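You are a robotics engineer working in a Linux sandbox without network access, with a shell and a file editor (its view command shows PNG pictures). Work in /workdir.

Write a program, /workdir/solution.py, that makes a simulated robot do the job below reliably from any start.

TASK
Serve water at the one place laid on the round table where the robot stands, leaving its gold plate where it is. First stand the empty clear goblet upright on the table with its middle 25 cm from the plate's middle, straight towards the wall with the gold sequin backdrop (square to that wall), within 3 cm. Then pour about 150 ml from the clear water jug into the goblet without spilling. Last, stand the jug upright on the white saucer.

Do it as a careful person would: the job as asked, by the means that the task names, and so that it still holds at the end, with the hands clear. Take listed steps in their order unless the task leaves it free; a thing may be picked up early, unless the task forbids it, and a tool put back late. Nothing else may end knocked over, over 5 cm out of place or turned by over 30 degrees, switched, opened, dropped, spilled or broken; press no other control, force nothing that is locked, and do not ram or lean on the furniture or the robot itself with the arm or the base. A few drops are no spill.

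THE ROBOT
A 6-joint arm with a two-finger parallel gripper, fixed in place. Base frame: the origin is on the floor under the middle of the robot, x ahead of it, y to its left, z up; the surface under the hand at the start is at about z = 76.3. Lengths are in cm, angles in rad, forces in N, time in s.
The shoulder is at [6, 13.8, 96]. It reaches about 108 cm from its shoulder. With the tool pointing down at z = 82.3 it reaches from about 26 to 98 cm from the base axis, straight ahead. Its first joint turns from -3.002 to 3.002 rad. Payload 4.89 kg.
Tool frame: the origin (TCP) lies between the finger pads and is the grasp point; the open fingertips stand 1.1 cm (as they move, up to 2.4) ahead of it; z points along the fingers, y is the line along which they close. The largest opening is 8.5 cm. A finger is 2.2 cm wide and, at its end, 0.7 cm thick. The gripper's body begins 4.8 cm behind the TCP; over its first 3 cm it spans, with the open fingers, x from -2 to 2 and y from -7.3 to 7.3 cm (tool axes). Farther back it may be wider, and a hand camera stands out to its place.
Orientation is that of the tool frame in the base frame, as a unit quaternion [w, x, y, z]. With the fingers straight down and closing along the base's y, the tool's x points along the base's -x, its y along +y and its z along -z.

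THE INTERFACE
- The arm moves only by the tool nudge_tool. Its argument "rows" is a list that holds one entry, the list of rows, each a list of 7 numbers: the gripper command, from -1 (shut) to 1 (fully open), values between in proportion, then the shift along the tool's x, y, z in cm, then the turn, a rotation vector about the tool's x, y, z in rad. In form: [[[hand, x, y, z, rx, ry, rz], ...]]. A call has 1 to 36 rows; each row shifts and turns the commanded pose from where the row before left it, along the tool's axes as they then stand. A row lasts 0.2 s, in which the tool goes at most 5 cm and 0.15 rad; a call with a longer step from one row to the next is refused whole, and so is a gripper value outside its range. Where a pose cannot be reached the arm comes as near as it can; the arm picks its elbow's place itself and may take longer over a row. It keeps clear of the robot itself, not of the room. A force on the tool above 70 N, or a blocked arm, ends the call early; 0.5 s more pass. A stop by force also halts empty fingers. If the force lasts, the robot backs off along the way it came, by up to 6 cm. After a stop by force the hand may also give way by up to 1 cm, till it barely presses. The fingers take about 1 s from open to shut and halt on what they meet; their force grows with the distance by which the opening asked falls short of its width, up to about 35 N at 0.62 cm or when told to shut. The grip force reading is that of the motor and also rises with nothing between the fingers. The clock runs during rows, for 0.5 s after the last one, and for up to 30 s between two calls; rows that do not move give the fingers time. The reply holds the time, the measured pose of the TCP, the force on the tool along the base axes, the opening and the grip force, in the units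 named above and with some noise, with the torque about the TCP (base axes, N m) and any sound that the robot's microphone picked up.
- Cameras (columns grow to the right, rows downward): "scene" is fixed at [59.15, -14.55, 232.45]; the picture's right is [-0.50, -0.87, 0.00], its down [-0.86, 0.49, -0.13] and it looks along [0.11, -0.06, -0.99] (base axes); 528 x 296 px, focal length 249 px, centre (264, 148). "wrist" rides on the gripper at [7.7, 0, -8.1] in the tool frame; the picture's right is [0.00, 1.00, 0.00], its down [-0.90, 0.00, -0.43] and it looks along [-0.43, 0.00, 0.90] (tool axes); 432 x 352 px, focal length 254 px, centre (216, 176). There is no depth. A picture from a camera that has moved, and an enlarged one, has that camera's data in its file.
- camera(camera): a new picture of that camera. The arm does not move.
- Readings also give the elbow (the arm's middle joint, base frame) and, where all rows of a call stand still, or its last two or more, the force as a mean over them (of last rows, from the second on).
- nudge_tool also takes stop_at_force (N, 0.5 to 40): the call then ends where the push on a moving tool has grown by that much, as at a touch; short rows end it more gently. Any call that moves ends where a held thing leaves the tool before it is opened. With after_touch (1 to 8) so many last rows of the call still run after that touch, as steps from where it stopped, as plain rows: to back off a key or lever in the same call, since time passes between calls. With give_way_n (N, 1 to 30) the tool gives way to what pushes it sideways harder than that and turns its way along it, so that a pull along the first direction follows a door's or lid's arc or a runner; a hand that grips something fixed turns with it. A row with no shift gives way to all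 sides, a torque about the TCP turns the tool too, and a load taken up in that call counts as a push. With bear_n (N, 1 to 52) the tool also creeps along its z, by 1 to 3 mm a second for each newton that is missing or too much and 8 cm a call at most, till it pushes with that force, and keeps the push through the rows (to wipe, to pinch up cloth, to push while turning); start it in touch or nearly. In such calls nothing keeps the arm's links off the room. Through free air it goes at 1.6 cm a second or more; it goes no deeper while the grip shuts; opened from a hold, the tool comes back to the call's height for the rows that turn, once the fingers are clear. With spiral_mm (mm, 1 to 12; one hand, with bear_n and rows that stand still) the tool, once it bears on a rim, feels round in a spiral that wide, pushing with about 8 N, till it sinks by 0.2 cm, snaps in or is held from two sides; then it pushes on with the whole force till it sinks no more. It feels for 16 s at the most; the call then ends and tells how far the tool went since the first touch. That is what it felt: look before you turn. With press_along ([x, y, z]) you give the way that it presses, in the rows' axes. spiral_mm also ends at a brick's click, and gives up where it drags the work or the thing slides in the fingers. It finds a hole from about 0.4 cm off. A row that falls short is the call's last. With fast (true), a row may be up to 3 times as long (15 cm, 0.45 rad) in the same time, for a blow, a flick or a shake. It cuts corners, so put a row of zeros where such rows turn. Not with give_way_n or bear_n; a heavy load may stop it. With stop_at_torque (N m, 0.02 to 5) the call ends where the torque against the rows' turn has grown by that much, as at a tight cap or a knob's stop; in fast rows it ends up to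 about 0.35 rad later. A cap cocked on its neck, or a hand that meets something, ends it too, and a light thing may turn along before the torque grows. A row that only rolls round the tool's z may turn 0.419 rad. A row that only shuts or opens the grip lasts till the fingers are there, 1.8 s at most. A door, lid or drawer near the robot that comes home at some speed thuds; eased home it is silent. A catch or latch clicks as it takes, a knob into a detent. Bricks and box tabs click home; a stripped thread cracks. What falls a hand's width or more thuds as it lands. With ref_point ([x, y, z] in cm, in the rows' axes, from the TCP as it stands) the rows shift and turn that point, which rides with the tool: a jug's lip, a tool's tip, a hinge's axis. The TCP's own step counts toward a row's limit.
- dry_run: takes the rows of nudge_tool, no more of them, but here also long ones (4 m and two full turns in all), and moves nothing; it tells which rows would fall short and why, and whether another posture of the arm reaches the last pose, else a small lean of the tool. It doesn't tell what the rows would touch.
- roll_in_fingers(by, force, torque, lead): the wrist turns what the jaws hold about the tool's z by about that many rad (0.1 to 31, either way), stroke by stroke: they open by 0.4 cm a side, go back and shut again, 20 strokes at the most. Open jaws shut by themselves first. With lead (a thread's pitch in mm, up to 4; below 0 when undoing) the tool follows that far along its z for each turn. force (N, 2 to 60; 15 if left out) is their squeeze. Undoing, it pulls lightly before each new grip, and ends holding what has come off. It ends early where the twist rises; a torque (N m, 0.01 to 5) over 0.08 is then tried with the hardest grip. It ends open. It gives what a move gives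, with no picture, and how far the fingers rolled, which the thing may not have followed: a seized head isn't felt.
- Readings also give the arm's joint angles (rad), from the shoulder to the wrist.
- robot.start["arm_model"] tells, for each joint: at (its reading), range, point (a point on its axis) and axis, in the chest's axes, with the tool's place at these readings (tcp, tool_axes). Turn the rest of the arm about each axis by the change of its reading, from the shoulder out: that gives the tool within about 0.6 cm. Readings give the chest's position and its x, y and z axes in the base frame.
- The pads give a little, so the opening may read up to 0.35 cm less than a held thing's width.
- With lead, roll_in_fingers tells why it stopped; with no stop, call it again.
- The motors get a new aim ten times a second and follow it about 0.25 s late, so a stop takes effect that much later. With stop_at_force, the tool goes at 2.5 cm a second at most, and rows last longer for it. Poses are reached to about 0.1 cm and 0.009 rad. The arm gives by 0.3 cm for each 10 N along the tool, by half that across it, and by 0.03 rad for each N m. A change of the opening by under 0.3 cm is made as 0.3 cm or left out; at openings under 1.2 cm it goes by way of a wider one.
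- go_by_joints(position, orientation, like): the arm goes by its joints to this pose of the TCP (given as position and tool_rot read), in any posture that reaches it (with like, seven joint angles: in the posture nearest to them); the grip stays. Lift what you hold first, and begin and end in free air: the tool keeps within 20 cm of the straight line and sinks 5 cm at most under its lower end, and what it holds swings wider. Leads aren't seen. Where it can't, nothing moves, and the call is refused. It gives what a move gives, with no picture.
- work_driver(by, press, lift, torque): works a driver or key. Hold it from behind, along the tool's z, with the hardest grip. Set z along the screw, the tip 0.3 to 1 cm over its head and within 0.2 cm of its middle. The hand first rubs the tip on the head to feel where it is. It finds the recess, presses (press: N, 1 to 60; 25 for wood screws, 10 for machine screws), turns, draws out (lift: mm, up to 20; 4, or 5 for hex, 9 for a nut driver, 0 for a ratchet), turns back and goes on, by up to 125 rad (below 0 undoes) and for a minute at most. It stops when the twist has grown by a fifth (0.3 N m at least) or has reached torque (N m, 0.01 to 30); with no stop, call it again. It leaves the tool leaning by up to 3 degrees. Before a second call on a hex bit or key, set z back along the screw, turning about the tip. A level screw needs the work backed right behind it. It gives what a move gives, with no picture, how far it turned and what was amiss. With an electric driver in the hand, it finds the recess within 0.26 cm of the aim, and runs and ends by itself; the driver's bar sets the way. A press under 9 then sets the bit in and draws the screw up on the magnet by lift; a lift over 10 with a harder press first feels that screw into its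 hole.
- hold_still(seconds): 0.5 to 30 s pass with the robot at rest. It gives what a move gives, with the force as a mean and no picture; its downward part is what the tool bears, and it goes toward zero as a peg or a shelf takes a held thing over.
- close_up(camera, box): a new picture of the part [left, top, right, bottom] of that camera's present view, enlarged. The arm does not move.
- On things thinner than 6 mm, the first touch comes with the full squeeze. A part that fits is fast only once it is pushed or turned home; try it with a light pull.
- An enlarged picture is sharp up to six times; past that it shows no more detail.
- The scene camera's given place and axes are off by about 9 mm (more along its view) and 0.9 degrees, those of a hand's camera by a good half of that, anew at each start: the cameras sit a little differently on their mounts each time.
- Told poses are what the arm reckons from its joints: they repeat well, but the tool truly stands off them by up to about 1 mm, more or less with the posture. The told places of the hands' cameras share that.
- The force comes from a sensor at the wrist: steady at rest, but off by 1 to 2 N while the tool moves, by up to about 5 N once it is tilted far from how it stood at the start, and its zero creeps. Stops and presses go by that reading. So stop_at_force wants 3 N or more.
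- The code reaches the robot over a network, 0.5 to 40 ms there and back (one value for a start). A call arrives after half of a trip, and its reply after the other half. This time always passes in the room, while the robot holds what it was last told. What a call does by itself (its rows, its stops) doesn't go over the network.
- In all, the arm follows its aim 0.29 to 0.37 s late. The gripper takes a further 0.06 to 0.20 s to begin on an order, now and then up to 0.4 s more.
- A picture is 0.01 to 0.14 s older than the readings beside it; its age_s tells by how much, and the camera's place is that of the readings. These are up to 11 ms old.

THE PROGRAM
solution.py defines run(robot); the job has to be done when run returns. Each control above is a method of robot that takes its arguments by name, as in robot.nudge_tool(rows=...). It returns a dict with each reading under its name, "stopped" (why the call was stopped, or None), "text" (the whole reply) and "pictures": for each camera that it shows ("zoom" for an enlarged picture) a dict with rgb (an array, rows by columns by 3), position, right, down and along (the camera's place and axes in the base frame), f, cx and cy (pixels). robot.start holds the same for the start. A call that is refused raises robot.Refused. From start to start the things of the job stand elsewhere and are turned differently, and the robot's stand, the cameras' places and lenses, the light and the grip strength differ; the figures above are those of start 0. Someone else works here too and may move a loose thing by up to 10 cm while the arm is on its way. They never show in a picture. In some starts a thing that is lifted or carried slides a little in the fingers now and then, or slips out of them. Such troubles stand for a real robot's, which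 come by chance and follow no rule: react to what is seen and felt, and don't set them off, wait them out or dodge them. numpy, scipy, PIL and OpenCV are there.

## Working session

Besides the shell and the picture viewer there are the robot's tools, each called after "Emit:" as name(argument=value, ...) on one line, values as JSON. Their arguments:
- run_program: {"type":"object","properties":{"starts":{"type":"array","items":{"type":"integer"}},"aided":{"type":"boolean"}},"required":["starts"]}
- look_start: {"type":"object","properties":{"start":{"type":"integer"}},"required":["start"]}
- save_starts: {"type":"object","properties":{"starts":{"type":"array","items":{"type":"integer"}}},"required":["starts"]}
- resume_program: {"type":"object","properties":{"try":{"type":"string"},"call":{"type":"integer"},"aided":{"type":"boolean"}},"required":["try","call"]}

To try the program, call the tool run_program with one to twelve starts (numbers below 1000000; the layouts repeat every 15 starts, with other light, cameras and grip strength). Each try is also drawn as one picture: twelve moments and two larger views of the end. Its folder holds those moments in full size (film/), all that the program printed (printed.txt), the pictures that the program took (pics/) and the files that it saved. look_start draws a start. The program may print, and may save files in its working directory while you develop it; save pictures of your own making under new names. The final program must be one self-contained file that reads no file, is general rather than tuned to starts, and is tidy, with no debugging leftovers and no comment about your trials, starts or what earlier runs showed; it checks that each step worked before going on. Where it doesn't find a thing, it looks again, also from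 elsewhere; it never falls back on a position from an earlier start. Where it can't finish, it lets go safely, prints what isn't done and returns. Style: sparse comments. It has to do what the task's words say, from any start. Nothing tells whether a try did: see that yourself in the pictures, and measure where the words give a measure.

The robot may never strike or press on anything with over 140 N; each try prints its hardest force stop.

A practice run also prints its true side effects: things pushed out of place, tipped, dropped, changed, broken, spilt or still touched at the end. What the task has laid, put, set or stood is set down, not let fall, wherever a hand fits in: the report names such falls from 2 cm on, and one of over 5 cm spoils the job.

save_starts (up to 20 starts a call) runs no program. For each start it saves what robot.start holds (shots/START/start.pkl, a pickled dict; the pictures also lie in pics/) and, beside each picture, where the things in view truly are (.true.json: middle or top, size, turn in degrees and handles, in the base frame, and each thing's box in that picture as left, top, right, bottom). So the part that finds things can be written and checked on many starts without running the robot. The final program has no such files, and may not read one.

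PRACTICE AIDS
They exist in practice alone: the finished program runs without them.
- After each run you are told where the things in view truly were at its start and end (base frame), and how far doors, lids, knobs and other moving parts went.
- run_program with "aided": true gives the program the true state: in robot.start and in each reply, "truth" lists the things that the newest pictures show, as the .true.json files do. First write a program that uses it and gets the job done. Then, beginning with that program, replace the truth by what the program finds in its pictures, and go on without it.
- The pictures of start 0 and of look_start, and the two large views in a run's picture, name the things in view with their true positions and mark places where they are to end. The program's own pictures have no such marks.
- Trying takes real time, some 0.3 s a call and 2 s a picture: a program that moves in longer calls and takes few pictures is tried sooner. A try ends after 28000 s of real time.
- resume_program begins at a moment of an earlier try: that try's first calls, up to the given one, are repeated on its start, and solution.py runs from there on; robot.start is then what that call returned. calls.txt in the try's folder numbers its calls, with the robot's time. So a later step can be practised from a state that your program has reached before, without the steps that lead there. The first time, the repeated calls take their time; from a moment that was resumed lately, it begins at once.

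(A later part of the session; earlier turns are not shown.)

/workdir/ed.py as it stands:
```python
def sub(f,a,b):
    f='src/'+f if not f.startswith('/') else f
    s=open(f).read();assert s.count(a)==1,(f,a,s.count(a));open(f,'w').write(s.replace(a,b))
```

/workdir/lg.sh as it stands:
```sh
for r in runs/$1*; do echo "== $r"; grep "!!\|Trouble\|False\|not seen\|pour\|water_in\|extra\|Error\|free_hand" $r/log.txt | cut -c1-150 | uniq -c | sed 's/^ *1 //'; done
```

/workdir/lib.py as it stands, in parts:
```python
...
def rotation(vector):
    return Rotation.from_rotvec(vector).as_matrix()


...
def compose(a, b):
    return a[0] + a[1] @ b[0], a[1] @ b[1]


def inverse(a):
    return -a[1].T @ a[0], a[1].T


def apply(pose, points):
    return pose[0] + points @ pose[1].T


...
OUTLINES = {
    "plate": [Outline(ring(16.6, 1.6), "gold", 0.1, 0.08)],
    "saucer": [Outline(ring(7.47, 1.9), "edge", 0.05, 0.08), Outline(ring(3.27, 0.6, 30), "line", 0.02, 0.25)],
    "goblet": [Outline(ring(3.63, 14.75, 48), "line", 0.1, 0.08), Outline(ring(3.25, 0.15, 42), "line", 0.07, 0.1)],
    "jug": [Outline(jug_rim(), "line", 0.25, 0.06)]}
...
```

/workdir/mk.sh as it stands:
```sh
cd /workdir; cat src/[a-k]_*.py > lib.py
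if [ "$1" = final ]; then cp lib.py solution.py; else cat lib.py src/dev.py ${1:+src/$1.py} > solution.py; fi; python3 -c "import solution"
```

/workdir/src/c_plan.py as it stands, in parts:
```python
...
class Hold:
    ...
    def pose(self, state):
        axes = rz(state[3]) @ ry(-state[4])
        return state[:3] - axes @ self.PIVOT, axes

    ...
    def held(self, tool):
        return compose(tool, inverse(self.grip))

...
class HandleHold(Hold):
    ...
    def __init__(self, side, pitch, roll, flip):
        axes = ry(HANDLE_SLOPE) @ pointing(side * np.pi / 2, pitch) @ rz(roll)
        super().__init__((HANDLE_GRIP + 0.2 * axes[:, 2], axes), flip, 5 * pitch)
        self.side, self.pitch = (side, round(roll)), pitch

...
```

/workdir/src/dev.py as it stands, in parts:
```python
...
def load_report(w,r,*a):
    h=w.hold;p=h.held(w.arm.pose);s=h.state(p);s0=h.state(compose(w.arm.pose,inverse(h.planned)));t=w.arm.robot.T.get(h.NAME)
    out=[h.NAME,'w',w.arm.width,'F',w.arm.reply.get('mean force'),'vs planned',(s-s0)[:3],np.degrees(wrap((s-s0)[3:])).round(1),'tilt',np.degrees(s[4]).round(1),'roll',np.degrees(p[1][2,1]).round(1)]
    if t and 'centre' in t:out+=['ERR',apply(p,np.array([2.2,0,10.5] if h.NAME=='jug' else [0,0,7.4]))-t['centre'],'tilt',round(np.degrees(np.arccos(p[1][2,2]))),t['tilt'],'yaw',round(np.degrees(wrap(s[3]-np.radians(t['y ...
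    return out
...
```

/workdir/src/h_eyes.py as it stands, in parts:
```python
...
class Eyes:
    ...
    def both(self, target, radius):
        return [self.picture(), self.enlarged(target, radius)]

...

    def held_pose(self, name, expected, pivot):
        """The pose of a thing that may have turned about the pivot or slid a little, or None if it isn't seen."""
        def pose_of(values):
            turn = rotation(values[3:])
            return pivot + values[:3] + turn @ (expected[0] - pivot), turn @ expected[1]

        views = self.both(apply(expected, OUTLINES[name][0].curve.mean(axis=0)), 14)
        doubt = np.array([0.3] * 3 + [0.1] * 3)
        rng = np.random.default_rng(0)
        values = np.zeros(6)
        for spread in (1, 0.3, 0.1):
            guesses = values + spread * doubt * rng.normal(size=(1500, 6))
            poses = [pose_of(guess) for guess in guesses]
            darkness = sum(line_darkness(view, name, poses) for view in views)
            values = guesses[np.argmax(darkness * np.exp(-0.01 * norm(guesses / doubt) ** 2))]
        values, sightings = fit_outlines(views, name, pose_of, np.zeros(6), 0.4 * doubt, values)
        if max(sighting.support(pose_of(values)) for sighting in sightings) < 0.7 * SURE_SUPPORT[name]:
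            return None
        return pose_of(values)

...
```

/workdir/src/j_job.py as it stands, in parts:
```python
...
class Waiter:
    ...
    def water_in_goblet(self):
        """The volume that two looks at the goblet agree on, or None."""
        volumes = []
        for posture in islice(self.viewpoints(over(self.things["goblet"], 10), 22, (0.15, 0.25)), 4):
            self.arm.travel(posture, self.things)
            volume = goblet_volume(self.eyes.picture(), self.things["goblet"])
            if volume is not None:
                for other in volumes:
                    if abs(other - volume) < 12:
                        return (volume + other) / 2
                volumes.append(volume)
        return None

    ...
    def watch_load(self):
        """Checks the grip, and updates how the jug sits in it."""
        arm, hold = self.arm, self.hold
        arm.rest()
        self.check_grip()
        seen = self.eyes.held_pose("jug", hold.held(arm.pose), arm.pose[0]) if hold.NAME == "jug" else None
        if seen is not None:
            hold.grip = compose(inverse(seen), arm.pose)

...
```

View /workdir/pics/m.png

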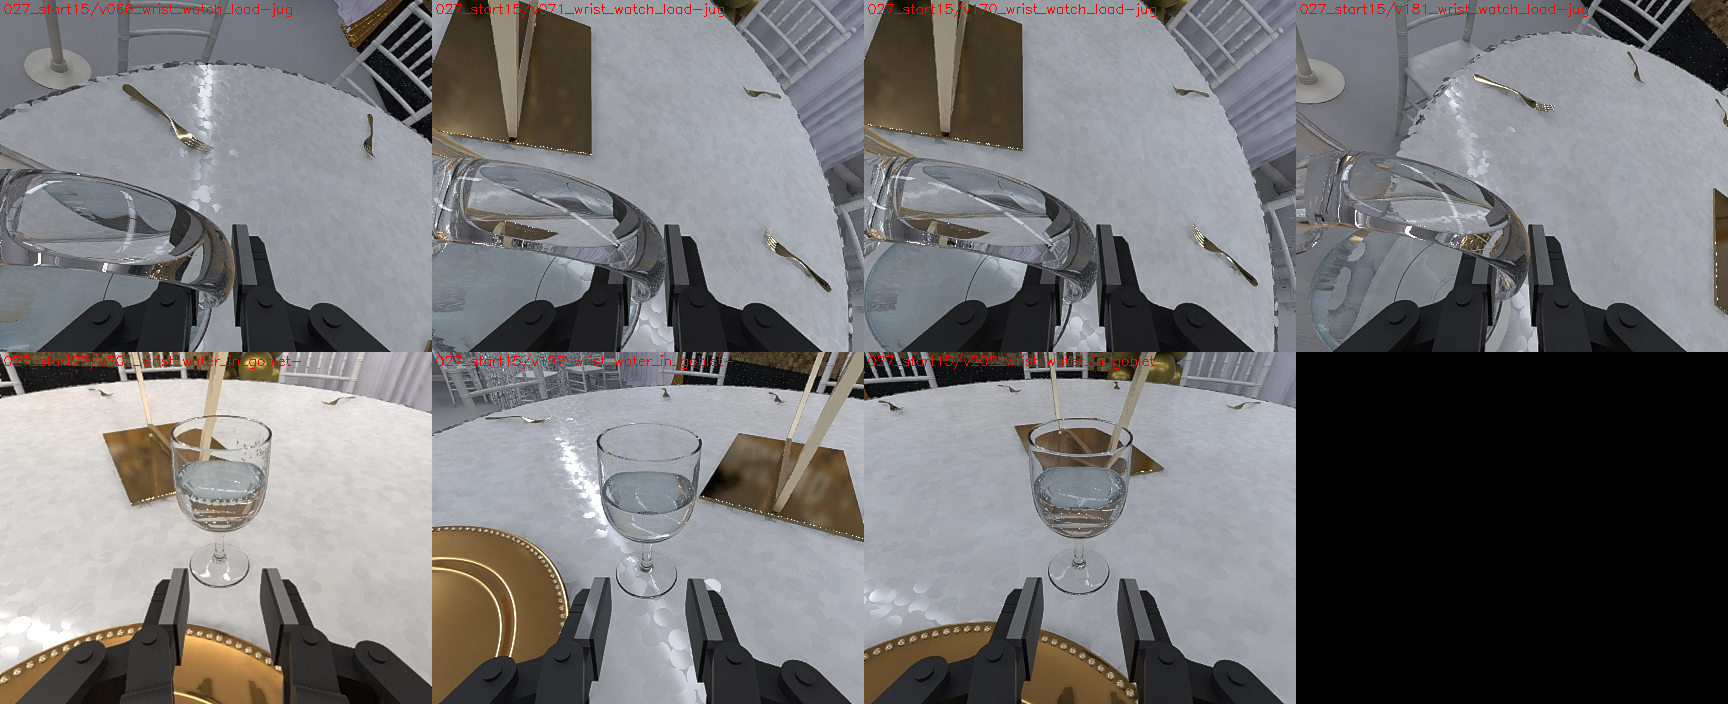

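```bash
cd /workdir && python3 - <<'E'
from ed import sub
sub('c_plan.py','HANDLE_GRIP + 0.2 * axes','HANDLE_GRIP + 0.8 * axes')
sub('j_job.py','22, (0.15, 0.25))','22, (0.2, 0.3, 0.4))')
sub('h_eyes.py','''    def held_pose(self, name, expected, pivot):
        """The pose of a thing that may have turned about the pivot or slid a little, or None if it isn't seen."""
        def pose_of(values):
            turn = rotation(values[3:])
            return pivot + values[:3] + turn @ (expected[0] - pivot), turn @ expected[1]

        views = self.both(apply(expected, OUTLINES[name][0].curve.mean(axis=0)), 14)
        doubt = np.array([0.3] * 3 + [0.1] * 3)
''','''    def held_pose(self, name, tool, grip):
        """The pose of a thing that may have turned or slid a little in the fingers, or None if it isn't seen."""
        def pose_of(values):
            return compose(compose(tool, (values[:3], rotation(values[3:]))), inverse(grip))

        views = self.both(apply(pose_of(np.zeros(6)), OUTLINES[name][0].curve.mean(axis=0)), 14)
        doubt = np.array([0.4, 0.2, 0.9, 0.07, 0.1, 0.07])
''')
sub('j_job.py','self.eyes.held_pose("jug", hold.held(arm.pose), arm.pose[0])','self.eyes.held_pose("jug", arm.pose, hold.grip)')
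sub('dev.py',"'vs planned',(s-s0)[:3],","'slide',compose(inverse(h.grip),h.planned)[0],")
E
sh mk.sh
```

```text
(no output)
```

Emit:
run_program(starts=[15,4,16,17,18,19,20,21,23,24,28,29], aided=true)

```text
start 15: the program ran to its end; ended at 281 s after 206 calls; force stops 0; side effects: none; picture: runs/028_start15/film.png
truly, at the start (base frame, cm): goblet middle [74.3, -20.5, 83.7], turned -135.0 degrees; front round table top [91.9, -42.4, 76.3], turned -135.0 degrees; water jug middle [78.1, -0.3, 86.8], turned -45.0 degrees; saucer top [54.9, 13.9, 76.9], turned 41.0 degrees; saucer middle [54.9, 13.9, 77.3], turned 41.0 degrees
truly, at the end (base frame, cm): goblet middle [58.5, -27.0, 83.7], turned -135.0 degrees; front round table top [91.9, -42.4, 76.3], turned -135.0 degrees; water jug middle [55.4, 11.7, 88.1], turned -73.0 degrees; saucer middle [54.7, 14.1, 77.3], turned 39.0 degrees
truly, parts that move: flat-topped stand chandelier turns from -35 (shut) to 35 (open) degrees: 0 at the start, 0 to 0 on the way, 0 at the end
About 163 ml served.

start 4: the program ran to its end; ended at 283 s after 205 calls; force stops 0; side effects: none; picture: runs/028_start4/film.png
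truly, at the start (base frame, cm): goblet middle [48.0, -77.0, 83.7], turned 180.0 degrees; front round table top [45.0, -105.0, 76.3], turned 180.0 degrees; water jug middle [76.1, -56.3, 86.8], turned 3.0 degrees; saucer top [55.8, -39.9, 76.9], turned 71.0 degrees
truly, at the end (base frame, cm): goblet middle [27.6, -76.4, 83.7], turned 172.0 degrees; front round table top [45.0, -105.0, 76.3], turned 180.0 degrees; water jug middle [57.6, -38.5, 88.1], turned 38.0 degrees
truly, parts that move: flat-topped stand chandelier turns from -35 (shut) to 35 (open) degrees: 0 at the start, 0 to 0 on the way, 0 at the end
About 153 ml served.

start 16: the program ran to its end; ended at 248 s after 156 calls; force stops 0; side effects: none; picture: runs/028_start16/film.png
truly, at the start (base frame, cm): goblet middle [77.8, -17.0, 83.7], turned -135.0 degrees; front round table top [95.5, -38.9, 76.3], turned -135.0 degrees; water jug middle [81.2, 15.3, 86.8], turned 38.0 degrees; saucer top [58.0, 12.7, 76.9], turned -135.0 degrees; fork middle [33.0, -39.7, 77.1], turned 12.0 degrees; charger plate middle [42.4, -9.0, 77.2], turned -135.0 degrees
truly, at the end (base frame, cm): goblet middle [60.3, -26.5, 83.7], turned -136.0 degrees; front round table top [95.5, -38.9, 76.3], turned -135.0 degrees; water jug middle [81.2, 15.3, 86.8], turned 38.0 degrees; saucer top [58.0, 12.7, 76.9], turned -135.0 degrees; fork middle [33.0, -39.7, 77.1], turned 12.0 degrees; charger plate middle [42.4, -9.0, 77.2], turned -135.0 degrees
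truly, parts that move: flat-topped stand chandelier turns from -35 (shut) to 35 (open) degrees: 0 at the start, 0 to 0 on the way, 0 at the end
Trouble: there is no way to pour from the jug
Trouble: there is no way to pour from the jug
Trouble: there is no way to pour from the jug
Trouble: there is no way to pour from the jug
Trouble: there is no way to pour from the jug
Trouble: there is no way to pour from the jug
About 0 ml served. Not done: pour the water. Not done: stand the jug on the saucer.

start 17: the program ran to its end; ended at 282 s after 202 calls; force stops 0; side effects: none; picture: runs/028_start17/film.png
truly, at the start (base frame, cm): goblet middle [43.0, -72.0, 83.7], turned 180.0 degrees; front round table top [40.0, -100.0, 76.3], turned 180.0 degrees; water jug middle [51.4, -51.9, 86.8], turned 178.0 degrees; saucer top [60.1, -34.1, 76.9], turned -2.0 degrees
truly, at the end (base frame, cm): goblet middle [23.0, -70.9, 83.7], turned 159.0 degrees; front round table top [40.0, -100.0, 76.3], turned 180.0 degrees; water jug middle [57.7, -34.7, 88.0], turned -170.0 degrees; saucer top [60.0, -34.1, 76.9], turned -1.0 degrees; fork middle [-4.8, -56.4, 77.1], turned -33.0 degrees; charger plate middle [22.5, -45.8, 77.2], turned -180.0 degrees; flat-topped centrepiece stand middle [38.7, -98.2, 133.3], turned -142.0 degrees; fork middle [-21.3, -103.7, 77.1], turned 2.0 degrees
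truly, parts that move: flat-topped stand chandelier turns from -35 (shut) to 35 (open) degrees: 0 at the start, 0 to 0 on the way, 0 at the end
Trouble: there is no free way for the arm
About 153 ml served.

start 18: the program ran to its end; ended at 286 s after 199 calls; force stops 0; side effects: none; picture: runs/028_start18/film.png
truly, at the start (base frame, cm): goblet middle [48.0, -77.0, 83.7], turned 180.0 degrees; front round table top [45.0, -105.0, 76.3], turned 180.0 degrees; water jug middle [63.9, -58.0, 86.8], turned -171.0 degrees; saucer top [64.0, -40.7, 76.9], turned -88.0 degrees; charger plate middle [28.4, -47.6, 77.2], turned -180.0 degrees
truly, at the end (base frame, cm): goblet middle [28.6, -72.6, 83.7], turned -180.0 degrees; front round table top [45.0, -105.0, 76.3], turned 180.0 degrees; water jug middle [61.4, -41.2, 88.1], turned -168.0 degrees; charger plate middle [28.4, -47.6, 77.2], turned -180.0 degrees
truly, parts that move: flat-topped stand chandelier turns from -35 (shut) to 35 (open) degrees: 0 at the start, 0 to 0 on the way, 0 at the end
About 166 ml served.

start 19: the program ran to its end; ended at 282 s after 205 calls; force stops 0; side effects: none; picture: runs/028_start19/film.png
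truly, at the start (base frame, cm): goblet middle [48.0, -77.0, 83.7], turned 180.0 degrees; front round table top [45.0, -105.0, 76.3], turned 180.0 degrees; water jug middle [76.1, -56.3, 86.8], turned 3.0 degrees; saucer top [55.8, -39.9, 76.9], turned 71.0 degrees; charger plate middle [27.5, -50.8, 77.2], turned -180.0 degrees; fork middle [0.2, -61.4, 77.1], turned -33.0 degrees
truly, at the end (base frame, cm): goblet middle [27.6, -76.1, 83.7], turned 177.0 degrees; front round table top [45.0, -105.0, 76.3], turned 180.0 degrees; water jug middle [58.1, -39.5, 88.1], turned 8.0 degrees; charger plate middle [27.5, -50.8, 77.2], turned -180.0 degrees; fork middle [0.2, -61.4, 77.1], turned -33.0 degrees
truly, parts that move: flat-topped stand chandelier turns from -35 (shut) to 35 (open) degrees: 0 at the start, 0 to 0 on the way, 0 at the end
About 156 ml served.

start 20: the program ran to its end; ended at 444 s after 298 calls; force stops 0; side effects: none; picture: runs/028_start20/film.png
truly, at the start (base frame, cm): goblet middle [43.0, -72.0, 83.7], turned 180.0 degrees; front round table top [40.0, -100.0, 76.3], turned 180.0 degrees; water jug middle [68.7, -49.4, 86.8], turned 104.0 degrees; saucer top [50.5, -34.1, 76.9], turned -95.0 degrees
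truly, at the end (base frame, cm): goblet middle [22.5, -71.0, 83.7], turned 171.0 degrees; front round table top [40.0, -100.0, 76.3], turned 180.0 degrees; water jug middle [51.8, -32.2, 88.0], turned 49.0 degrees
truly, parts that move: flat-topped stand chandelier turns from -35 (shut) to 35 (open) degrees: 0 at the start, 0 to 0 on the way, 0 at the end
Trouble: the goblet is not to be seen in its place
Trouble: there is no free way for the arm
About 158 ml served.

start 21: the program ran to its end; ended at 299 s after 210 calls; force stops 0; side effects: none; picture: runs/028_start21/film.png
truly, at the start (base frame, cm): goblet middle [43.0, -72.0, 83.7], turned 180.0 degrees; front round table top [40.0, -100.0, 76.3], turned 180.0 degrees; water jug middle [69.5, -47.6, 86.8], turned 7.0 degrees; saucer top [50.4, -31.5, 76.9], turned -94.0 degrees
truly, at the end (base frame, cm): goblet middle [22.5, -70.8, 83.7], turned 172.0 degrees; front round table top [40.0, -100.0, 76.3], turned 180.0 degrees; water jug middle [52.8, -31.0, 88.1], turned 11.0 degrees
truly, parts that move: flat-topped stand chandelier turns from -35 (shut) to 35 (open) degrees: 0 at the start, 0 to 0 on the way, 0 at the end
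About 151 ml served.

start 23: the program ran to its end; ended at 275 s after 197 calls; force stops 0; side effects: none; picture: runs/028_start23/film.png
truly, at the start (base frame, cm): goblet middle [77.8, -17.0, 83.7], turned -135.0 degrees; front round table top [95.5, -38.9, 76.3], turned -135.0 degrees; water jug middle [81.6, 3.3, 86.8], turned -45.0 degrees; saucer top [67.5, 21.6, 76.9], turned -128.0 degrees; fork middle [33.0, -39.7, 77.1], turned 12.0 degrees
truly, at the end (base frame, cm): goblet middle [62.2, -26.3, 83.7], turned -133.0 degrees; front round table top [95.5, -38.9, 76.3], turned -135.0 degrees; water jug middle [68.5, 19.3, 88.1], turned -63.0 degrees; fork middle [33.0, -39.7, 77.1], turned 12.0 degrees
truly, parts that move: flat-topped stand chandelier turns from -35 (shut) to 35 (open) degrees: 0 at the start, 0 to 0 on the way, 0 at the end
About 162 ml served.

start 24: the program ran to its end; ended at 269 s after 192 calls; force stops 0; side effects: none; picture: runs/028_start24/film.png
truly, at the start (base frame, cm): goblet middle [48.0, -77.0, 83.7], turned 180.0 degrees; front round table top [45.0, -105.0, 76.3], turned 180.0 degrees; water jug middle [65.0, -65.4, 86.8], turned -90.0 degrees; saucer top [66.6, -42.4, 76.9], turned -127.0 degrees
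truly, at the end (base frame, cm): goblet middle [37.4, -71.2, 83.7], turned 179.0 degrees; front round table top [45.0, -105.0, 76.3], turned 180.0 degrees; water jug middle [65.7, -44.6, 88.1], turned -112.0 degrees
truly, parts that move: flat-topped stand chandelier turns from -35 (shut) to 35 (open) degrees: 0 at the start, 0 to 0 on the way, 0 at the end
About 159 ml served.

start 28: the program ran to its end; ended at 321 s after 225 calls; force stops 0; side effects: none; picture: runs/028_start28/film.png
truly, at the start (base frame, cm): goblet middle [77.8, -17.0, 83.7], turned -135.0 degrees; front round table top [95.5, -38.9, 76.3], turned -135.0 degrees; water jug middle [81.6, 3.3, 86.8], turned -45.0 degrees; saucer top [62.7, 19.5, 76.9], turned -58.0 degrees
truly, at the end (base frame, cm): goblet middle [62.8, -30.2, 83.7], turned -134.0 degrees; front round table top [95.5, -38.9, 76.3], turned -135.0 degrees; water jug middle [60.2, 19.9, 88.1], turned 171.0 degrees
Trouble: there is no way to pour from the jug
About 145 ml served.

start 29: the program ran to its end; ended at 287 s after 199 calls; force stops 0; side effects: none; picture: runs/028_start29/film.png
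truly, at the start (base frame, cm): goblet middle [48.0, -72.0, 83.7], turned 180.0 degrees; front round table top [45.0, -100.0, 76.3], turned 180.0 degrees; water jug middle [65.0, -60.4, 86.8], turned -90.0 degrees; saucer top [65.6, -36.9, 76.9], turned 91.0 degrees
truly, at the end (base frame, cm): goblet middle [34.4, -67.4, 83.7], turned 179.0 degrees; front round table top [45.0, -100.0, 76.3], turned 180.0 degrees; water jug middle [64.3, -39.1, 88.1], turned -113.0 degrees
truly, parts that move: flat-topped stand chandelier turns from -35 (shut) to 35 (open) degrees: 0 at the start, 0 to 0 on the way, 0 at the end
About 142 ml served.
```

```bash
cd /workdir; sh lg.sh 028
```

```text
== runs/028_start15
!!SLID jug [-0.19  0.04  0.24] call 64 w 1.43 tilt 43
[171 t=222] pour served 151 max tilt 77.4
!!SLID jug [-0.52 -0.05 -0.08] call 173 w 1.48 tilt 42
[202 t=270] water_in_goblet 163.0
== runs/028_start16
      6 Trouble: there is no way to pour from the jug
About 0 ml served. Not done: pour the water. Not done: stand the jug on the saucer.
== runs/028_start17
!!SLID jug [ 0.41 -0.12 -0.1 ] call 60 w 1.43 tilt 42
[169 t=221] pour served 153 max tilt 78.8
[202 t=282] water_in_goblet None
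Trouble: there is no free way for the arm
== runs/028_start18
!!SLID jug [ 0.59 -0.02 -0.12] call 60 w 1.44 tilt 43
[164 t=218] pour served 152 max tilt 78.4
[177 t=235] check_place saucer False [0.05 0.02 0.  ]
!!SLID jug [ 0.3  -0.16 -0.13] call 178 w 1.51 tilt 4
[197 t=278] water_in_goblet 166.0
== runs/028_start19
!!SLID jug [ 0.39  0.1  -0.22] call 60 w 1.51 tilt 40
   load not seen
[75 t=112] check_place goblet False [ 0.   -0.09  0.  ]
   load not seen
[170 t=216] pour served 156 max tilt 76.9
[201 t=271] water_in_goblet None
== runs/028_start20
!!SLID jug [ 0.28  0.05 -0.23] call 60 w 1.44 tilt 41
!!SLID jug [ 0.5   0.03 -0.25] call 64 w 1.44 tilt 47
Trouble: the goblet is not to be seen in its place
   load not seen
!!SLID jug [ 0.29 -0.    0.22] call 79 w 1.52 tilt 4
[84 t=135] free_hand
!!SLID jug [ 0.56 -0.12  1.2 ] call 140 w 1.48 tilt 39
[149 t=242] check_place goblet False [-0.06  0.04  0.  ]
[252 t=356] pour served 156 max tilt 80.6
Trouble: there is no free way for the arm
[296 t=436] water_in_goblet 158.0
== runs/028_start21
!!SLID jug [ 0.99  0.15 -0.67] call 60 w 1.44 tilt 42
[75 t=114] check_place goblet False [0.02 0.07 0.  ]
[175 t=227] pour served 154 max tilt 79.4
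[208 t=291] water_in_goblet 151.0
== runs/028_start23
!!SLID goblet [-2.25  0.03  1.38] call 36 w 7.75 tilt 0
[165 t=218] pour served 158 max tilt 75.2
!!SLID jug [ 0.11 -0.04  1.02] call 167 w 1.48 tilt 41
!!SLID jug [-0.02 -0.01  0.56] call 173 w 1.48 tilt 39
[178 t=234] check_place saucer False [-0.01 -0.1   0.  ]
[194 t=265] water_in_goblet 162.0
== runs/028_start24
!!SLID jug [-0.3   0.13  0.14] call 60 w 1.44 tilt 42
[161 t=215] pour served 155 max tilt 75.6
[190 t=260] water_in_goblet 159.0
== runs/028_start28
Trouble: there is no way to pour from the jug
[193 t=252] pour served 152 max tilt 78.2
[205 t=263] check_place saucer False [-0.07  0.17  0.  ]
!!SLID jug [ 0.33 -0.12 -0.13] call 206 w 1.57 tilt 5
[223 t=314] water_in_goblet 145.0
== runs/028_start29
!!SLID jug [-0.17  0.02  0.56] call 65 w 1.43 tilt 46
[164 t=222] pour served 156 max tilt 76.0
!!SLID jug [-0.27 -0.05  0.3 ] call 165 w 1.49 tilt 42
[177 t=238] check_place saucer False [-0.11 -0.03  0.  ]
!!SLID jug [-0.31  0.19  0.49] call 178 w 1.61 tilt 7
[195 t=275] water_in_goblet 142.0
== runs/028_start4
!!SLID jug [0.85 0.16 0.1 ] call 60 w 1.55 tilt 43
[75 t=112] check_place goblet False [ 0.04 -0.13  0.  ]
!!SLID jug [ 0.52 -0.02 -0.12] call 167 w 1.55 tilt 43
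[170 t=217] pour served 154 max tilt 78.5
!!SLID jug [ 0.31  0.01 -0.45] call 171 w 1.55 tilt 41
[201 t=272] water_in_goblet 153.0
```

```bash
cd /workdir && ls src && wc -l src/*.py && cat mk.sh ed.py && cat src/a_core.py src/b_things.py
```

```text
a_core.py
b_things.py
c_plan.py
d_arm.py
dev.py
e_view.py
f_outline.py
g_fit.py
h_eyes.py
i_water.py
j_job.py
x1.py
x2.py
x3.py
x4.py
x5.py
x6.py
x7.py
x8.py
  196 src/a_core.py
   24 src/b_things.py
  259 src/c_plan.py
  109 src/d_arm.py
   98 src/dev.py
  105 src/e_view.py
   56 src/f_outline.py
   88 src/g_fit.py
  132 src/h_eyes.py
   63 src/i_water.py
  328 src/j_job.py
   32 src/x1.py
   17 src/x2.py
   26 src/x3.py
   29 src/x4.py
   17 src/x5.py
   13 src/x6.py
    9 src/x7.py
    7 src/x8.py
 1608 total
cd /workdir; cat src/[a-k]_*.py > lib.py
if [ "$1" = final ]; then cp lib.py solution.py; else cat lib.py src/dev.py ${1:+src/$1.py} > solution.py; fi; python3 -c "import solution"
def sub(f,a,b):
    f='src/'+f if not f.startswith('/') else f
    s=open(f).read();assert s.count(a)==1,(f,a,s.count(a));open(f,'w').write(s.replace(a,b))
"""Serve water: stand the goblet beyond the plate, pour 150 ml into it, stand the jug on the saucer.

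Lengths are in cm, angles in rad, volumes in ml. A pose is a pair (position, rotation matrix).
The place of an upright thing is (x, y, yaw, height of its foot over the table).
"""
from collections import namedtuple
from itertools import chain, groupby, islice, product

import cv2
import numpy as np
from scipy.ndimage import gaussian_filter1d
from scipy.optimize import least_squares
from scipy.spatial.transform import Rotation

TABLE = 76.3
GOBLET_FROM_PLATE = 25.0
SERVING = 150.0
UP = np.array([0.0, 0.0, 1.0])


class Trouble(Exception):
    """A step did not work."""


# ---------------------------------------------------------------- geometry

def rx(a):
    c, s = np.cos(a), np.sin(a)
    return np.array([[1, 0, 0], [0, c, -s], [0, s, c]])


def ry(a):
    c, s = np.cos(a), np.sin(a)
    return np.array([[c, 0, s], [0, 1, 0], [-s, 0, c]])


def rz(a):
    c, s = np.cos(a), np.sin(a)
    return np.array([[c, -s, 0], [s, c, 0], [0, 0, 1]])


def rotation(vector):
    return Rotation.from_rotvec(vector).as_matrix()


def rotvec(matrix):
    return Rotation.from_matrix(matrix).as_rotvec()


def wrap(angle):
    return (angle + np.pi) % (2 * np.pi) - np.pi


def norm(v):
    return np.linalg.norm(v, axis=-1)


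def heading(angle):
    return np.array([np.cos(angle), np.sin(angle)])


def bearing(v):
    return np.arctan2(v[1], v[0])


def over(place, height=0.0):
    return np.array([place[0], place[1], TABLE + height])


def pointing(azimuth, pitch):
    """Tool orientation with z along the azimuth, pitched down, and the camera on top."""
    return rz(azimuth) @ ry(pitch) @ np.array([[0, 0, 1], [0, -1, 0], [1, 0, 0.0]])


def compose(a, b):
    return a[0] + a[1] @ b[0], a[1] @ b[1]


def inverse(a):
    return -a[1].T @ a[0], a[1].T


def apply(pose, points):
    return pose[0] + points @ pose[1].T


def standing(place, lift=0.0):
    return over(place, place[3] + lift), rz(place[2])


def turned(place, yaw):
    return np.array([*place[:2], yaw, place[3]])


def apart(a, b):
    return norm(a[:2] - b[:2])


def ring(radius, height, count=72):
    a = np.linspace(0, 2 * np.pi, count, endpoint=False)
    return np.column_stack([radius * np.cos(a), radius * np.sin(a), np.full(count, height)])


def segment_gap(points, a, b):
    t = np.clip((points - a) @ (b - a) / ((b - a) @ (b - a)), 0, 1)
    return norm(points - a - t[:, None] * (b - a))


def cylinder_gap(points, place, radius, low, high):
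    out = norm(points[:, :2] - place[:2]) - radius
    off = np.abs(points[:, 2] - TABLE - (low + high) / 2) - (high - low) / 2
    return np.hypot(np.maximum(out, 0), np.maximum(off, 0)) + np.minimum(np.maximum(out, off), 0)


# ---------------------------------------------------------------- the arm's model

SHOULDER = np.array([6.0, 0.0, 96.0])
UPPER_ARM, FOREARM, WRIST_SIDE, WRIST_LINK, HAND = 42.5, 39.2, 13.4, 10.0, 24.2
TOOL_AT_ZERO = np.array([[-1, 0, 0], [0, 0, 1], [0, 1, 0.0]])
JOINT_LOW = np.array([-2.85, -1.55, 0.25, -1.05, -2.85, -2.95])
JOINT_HIGH = np.array([2.85, 1.85, 2.76, 4.66, 2.85, 2.95])
FULL_OPENING = 8.5
MAST = np.array([-14.0, -16.0])
HAND_BALLS = np.array([
    [0, 4.6, 0, 1.5], [0, -4.6, 0, 1.5], [0, 4.8, -2.8, 1.8], [0, -4.8, -2.8, 1.8],
    [0, 4.8, -6.3, 2.8], [0, -4.8, -6.3, 2.8], [0, 0, -6.5, 2.6], [7.7, 0, -9.3, 3.3],
    [4.5, 0, -11, 2.5], [-5.3, 0, -12, 2.7], [0, 0, -10.5, 4.2], [0, 0, -14.5, 4.4],
    [0, 0, -19, 4.6], [0, 0, -24.2, 5.0], [0, 0, -27, 4.8]])


def joint_places(q):
    """Shoulder, both sides of the elbow, the forearm's end, both wrist joints, and the tool's axes."""
    turn = rz(q[0])
    wrist = turn @ ry(q[1] + q[2] - q[3])
    side = turn[:, 1]
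    elbow = SHOULDER + UPPER_ARM * turn @ ry(q[1])[:, 2]
    end = elbow + FOREARM * turn @ ry(q[1] + q[2])[:, 2]
    bend = end + WRIST_SIDE * side
    places = (SHOULDER + 13.8 * side, elbow + 13.8 * side, elbow, end, bend, bend + WRIST_LINK * wrist[:, 0])
    return places, wrist @ rx(-q[4]) @ ry(q[5]) @ TOOL_AT_ZERO


def tool_pose(q):
    places, axes = joint_places(q)
    return places[-1] + HAND * axes[:, 2], axes


def joints_for(pose, flip):
    """Joint angles for a tool pose, with the wrist bent to the side flip (1 or -1), or None."""
    centre = pose[0] - HAND * pose[1][:, 2] - SHOULDER
    reach = norm(centre[:2])
    if reach < WRIST_SIDE + 4:
        return None
    base = bearing(centre) - np.arcsin(WRIST_SIDE / reach)
    m = rz(-base) @ pose[1] @ TOOL_AT_ZERO.T
    if abs(m[1, 1]) > 0.97:
        return None
    pitch = np.arctan2(-flip * m[0, 1], -flip * m[2, 1])
    end = rz(-base) @ centre - WRIST_LINK * ry(pitch)[:, 0]
    c = (end[0] ** 2 + end[2] ** 2 - UPPER_ARM ** 2 - FOREARM ** 2) / (2 * UPPER_ARM * FOREARM)
    if abs(c) > 1:
        return None
    elbow = np.arccos(c)
    lift = np.arctan2(end[0], end[2]) - np.arctan2(FOREARM * np.sin(elbow), UPPER_ARM + FOREARM * c)
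    q = np.array([base, lift, elbow, wrap(lift + elbow - pitch - 1.8) + 1.8,
                  flip * np.arccos(m[1, 1]), np.arctan2(-flip * m[1, 0], flip * m[1, 2])])
    return q if np.all((q > JOINT_LOW) & (q < JOINT_HIGH)) else None


def moved_balls(pose, balls):
    return np.column_stack([apply(pose, balls[:, :3]), balls[:, 3]])


def ball_row(a, b, radius, shares):
    shares = np.asarray(shares)[:, None]
    return np.column_stack([a + shares * (b - a), np.full(len(shares), radius)])


def arm_balls(q, load):
    """Balls that cover the arm and its load, and their least gap to the robot itself."""
    (shoulder, upper, elbow, end, bend, wrist), axes = joint_places(q)
    hand = moved_balls((wrist + HAND * axes[:, 2], axes), np.vstack([load, HAND_BALLS]))
    outer = np.vstack([hand, ball_row(end, bend, 4.8, [-0.25, 0.1, 0.5]), ball_row(bend, wrist, 4.8, [-0.3, 0.2])])
    balls = np.vstack([outer, ball_row(elbow, end, 5.2, np.linspace(0.15, 0.9, 6)),
                       ball_row(shoulder, upper, 6.5, np.linspace(0.3, 0.85, 4)),
                       ball_row(elbow, upper, 7.2, [0, 0.55, 1.1])])
    gaps = [segment_gap(hand[:-2, :3], elbow, end) - hand[:-2, 3] - 4.6,
            segment_gap(hand[:-4, :3], 1.25 * end - 0.25 * bend, bend) - hand[:-4, 3] - 5.0,
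            segment_gap(outer[:, :3], shoulder, upper) - outer[:, 3] - 6.5,
            cylinder_gap(outer[:, :3], SHOULDER, 9, -80, 28) - outer[:, 3],
            cylinder_gap(outer[:, :3], np.zeros(2), 25, -80, 5) - outer[:, 3],
            cylinder_gap(balls[:, :3], MAST, 9.5, -80, 80) - balls[:, 3],
            cylinder_gap(balls[:, :3], MAST, 16, 72, 100) - balls[:, 3]]
    return balls, min(gap.min() for gap in gaps)


# ---------------------------------------------------------------- the things' shapes
# Each in its own frame, with the origin under its middle. The jug's x points to its handle.

SAUCER_SEAT = 1.2
GOBLET_HEIGHT, BOWL_WIDEST = 14.8, 10.8
JUG_HEIGHT = 21.0
JUG_LIP, JUG_TOE = np.array([-6.35, 0.0, 20.9]), np.array([-5.3, 0.0, 0.0])
HANDLE_GRIP, HANDLE_SLOPE = np.array([9.9, 0.0, 11.0]), 0.33
HANDLE_LINE = np.array([[4.7, 0, 17.8], [6.8, 0, 18.7], [9.0, 0, 17.7], [10.1, 0, 15.7], [10.3, 0, 13.6],
                        [9.9, 0, 11.0], [9.0, 0, 8.4], [7.8, 0, 6.3], [6.2, 0, 5.3]])
JUG_BALLS = np.vstack(
    [np.column_stack([ring(r - 2, z, 10), np.full(10, 2.2)])
     for r, z in ((5.9, 1.8), (6.0, 5), (5.8, 8.5), (5.4, 12), (4.9, 16), (5.0, 19.4))]
    + [np.column_stack([HANDLE_LINE, np.full(len(HANDLE_LINE), 1.4)]), [[-5.6, 0, 20.4, 0.9]]])
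GOBLET_BALLS = np.array([[0, 0, 5.3, 3.3], [0, 0, 10, 4.2], [0, 0, 13, 4.3]])
FRAME_CORNERS = np.array([[-16, 0, 113], [-37.3, 0, 58], [-14.7, 0, 1], [14.7, 0, 1], [37.3, 0, 58], [16, 0, 113]])
BULK = {"plate": [(16.7, 0, 1.8)], "saucer": [(7.5, 0, 2.0)], "goblet": [(4.0, 0, GOBLET_HEIGHT)],
        "jug": [(6.0, 0, JUG_HEIGHT + 1)], "stand": [(19, 0, 0.6), (19, 23, 45), (27, 44, 70)]}


def seat(saucer):
    return np.array([*saucer[:3], SAUCER_SEAT])
```

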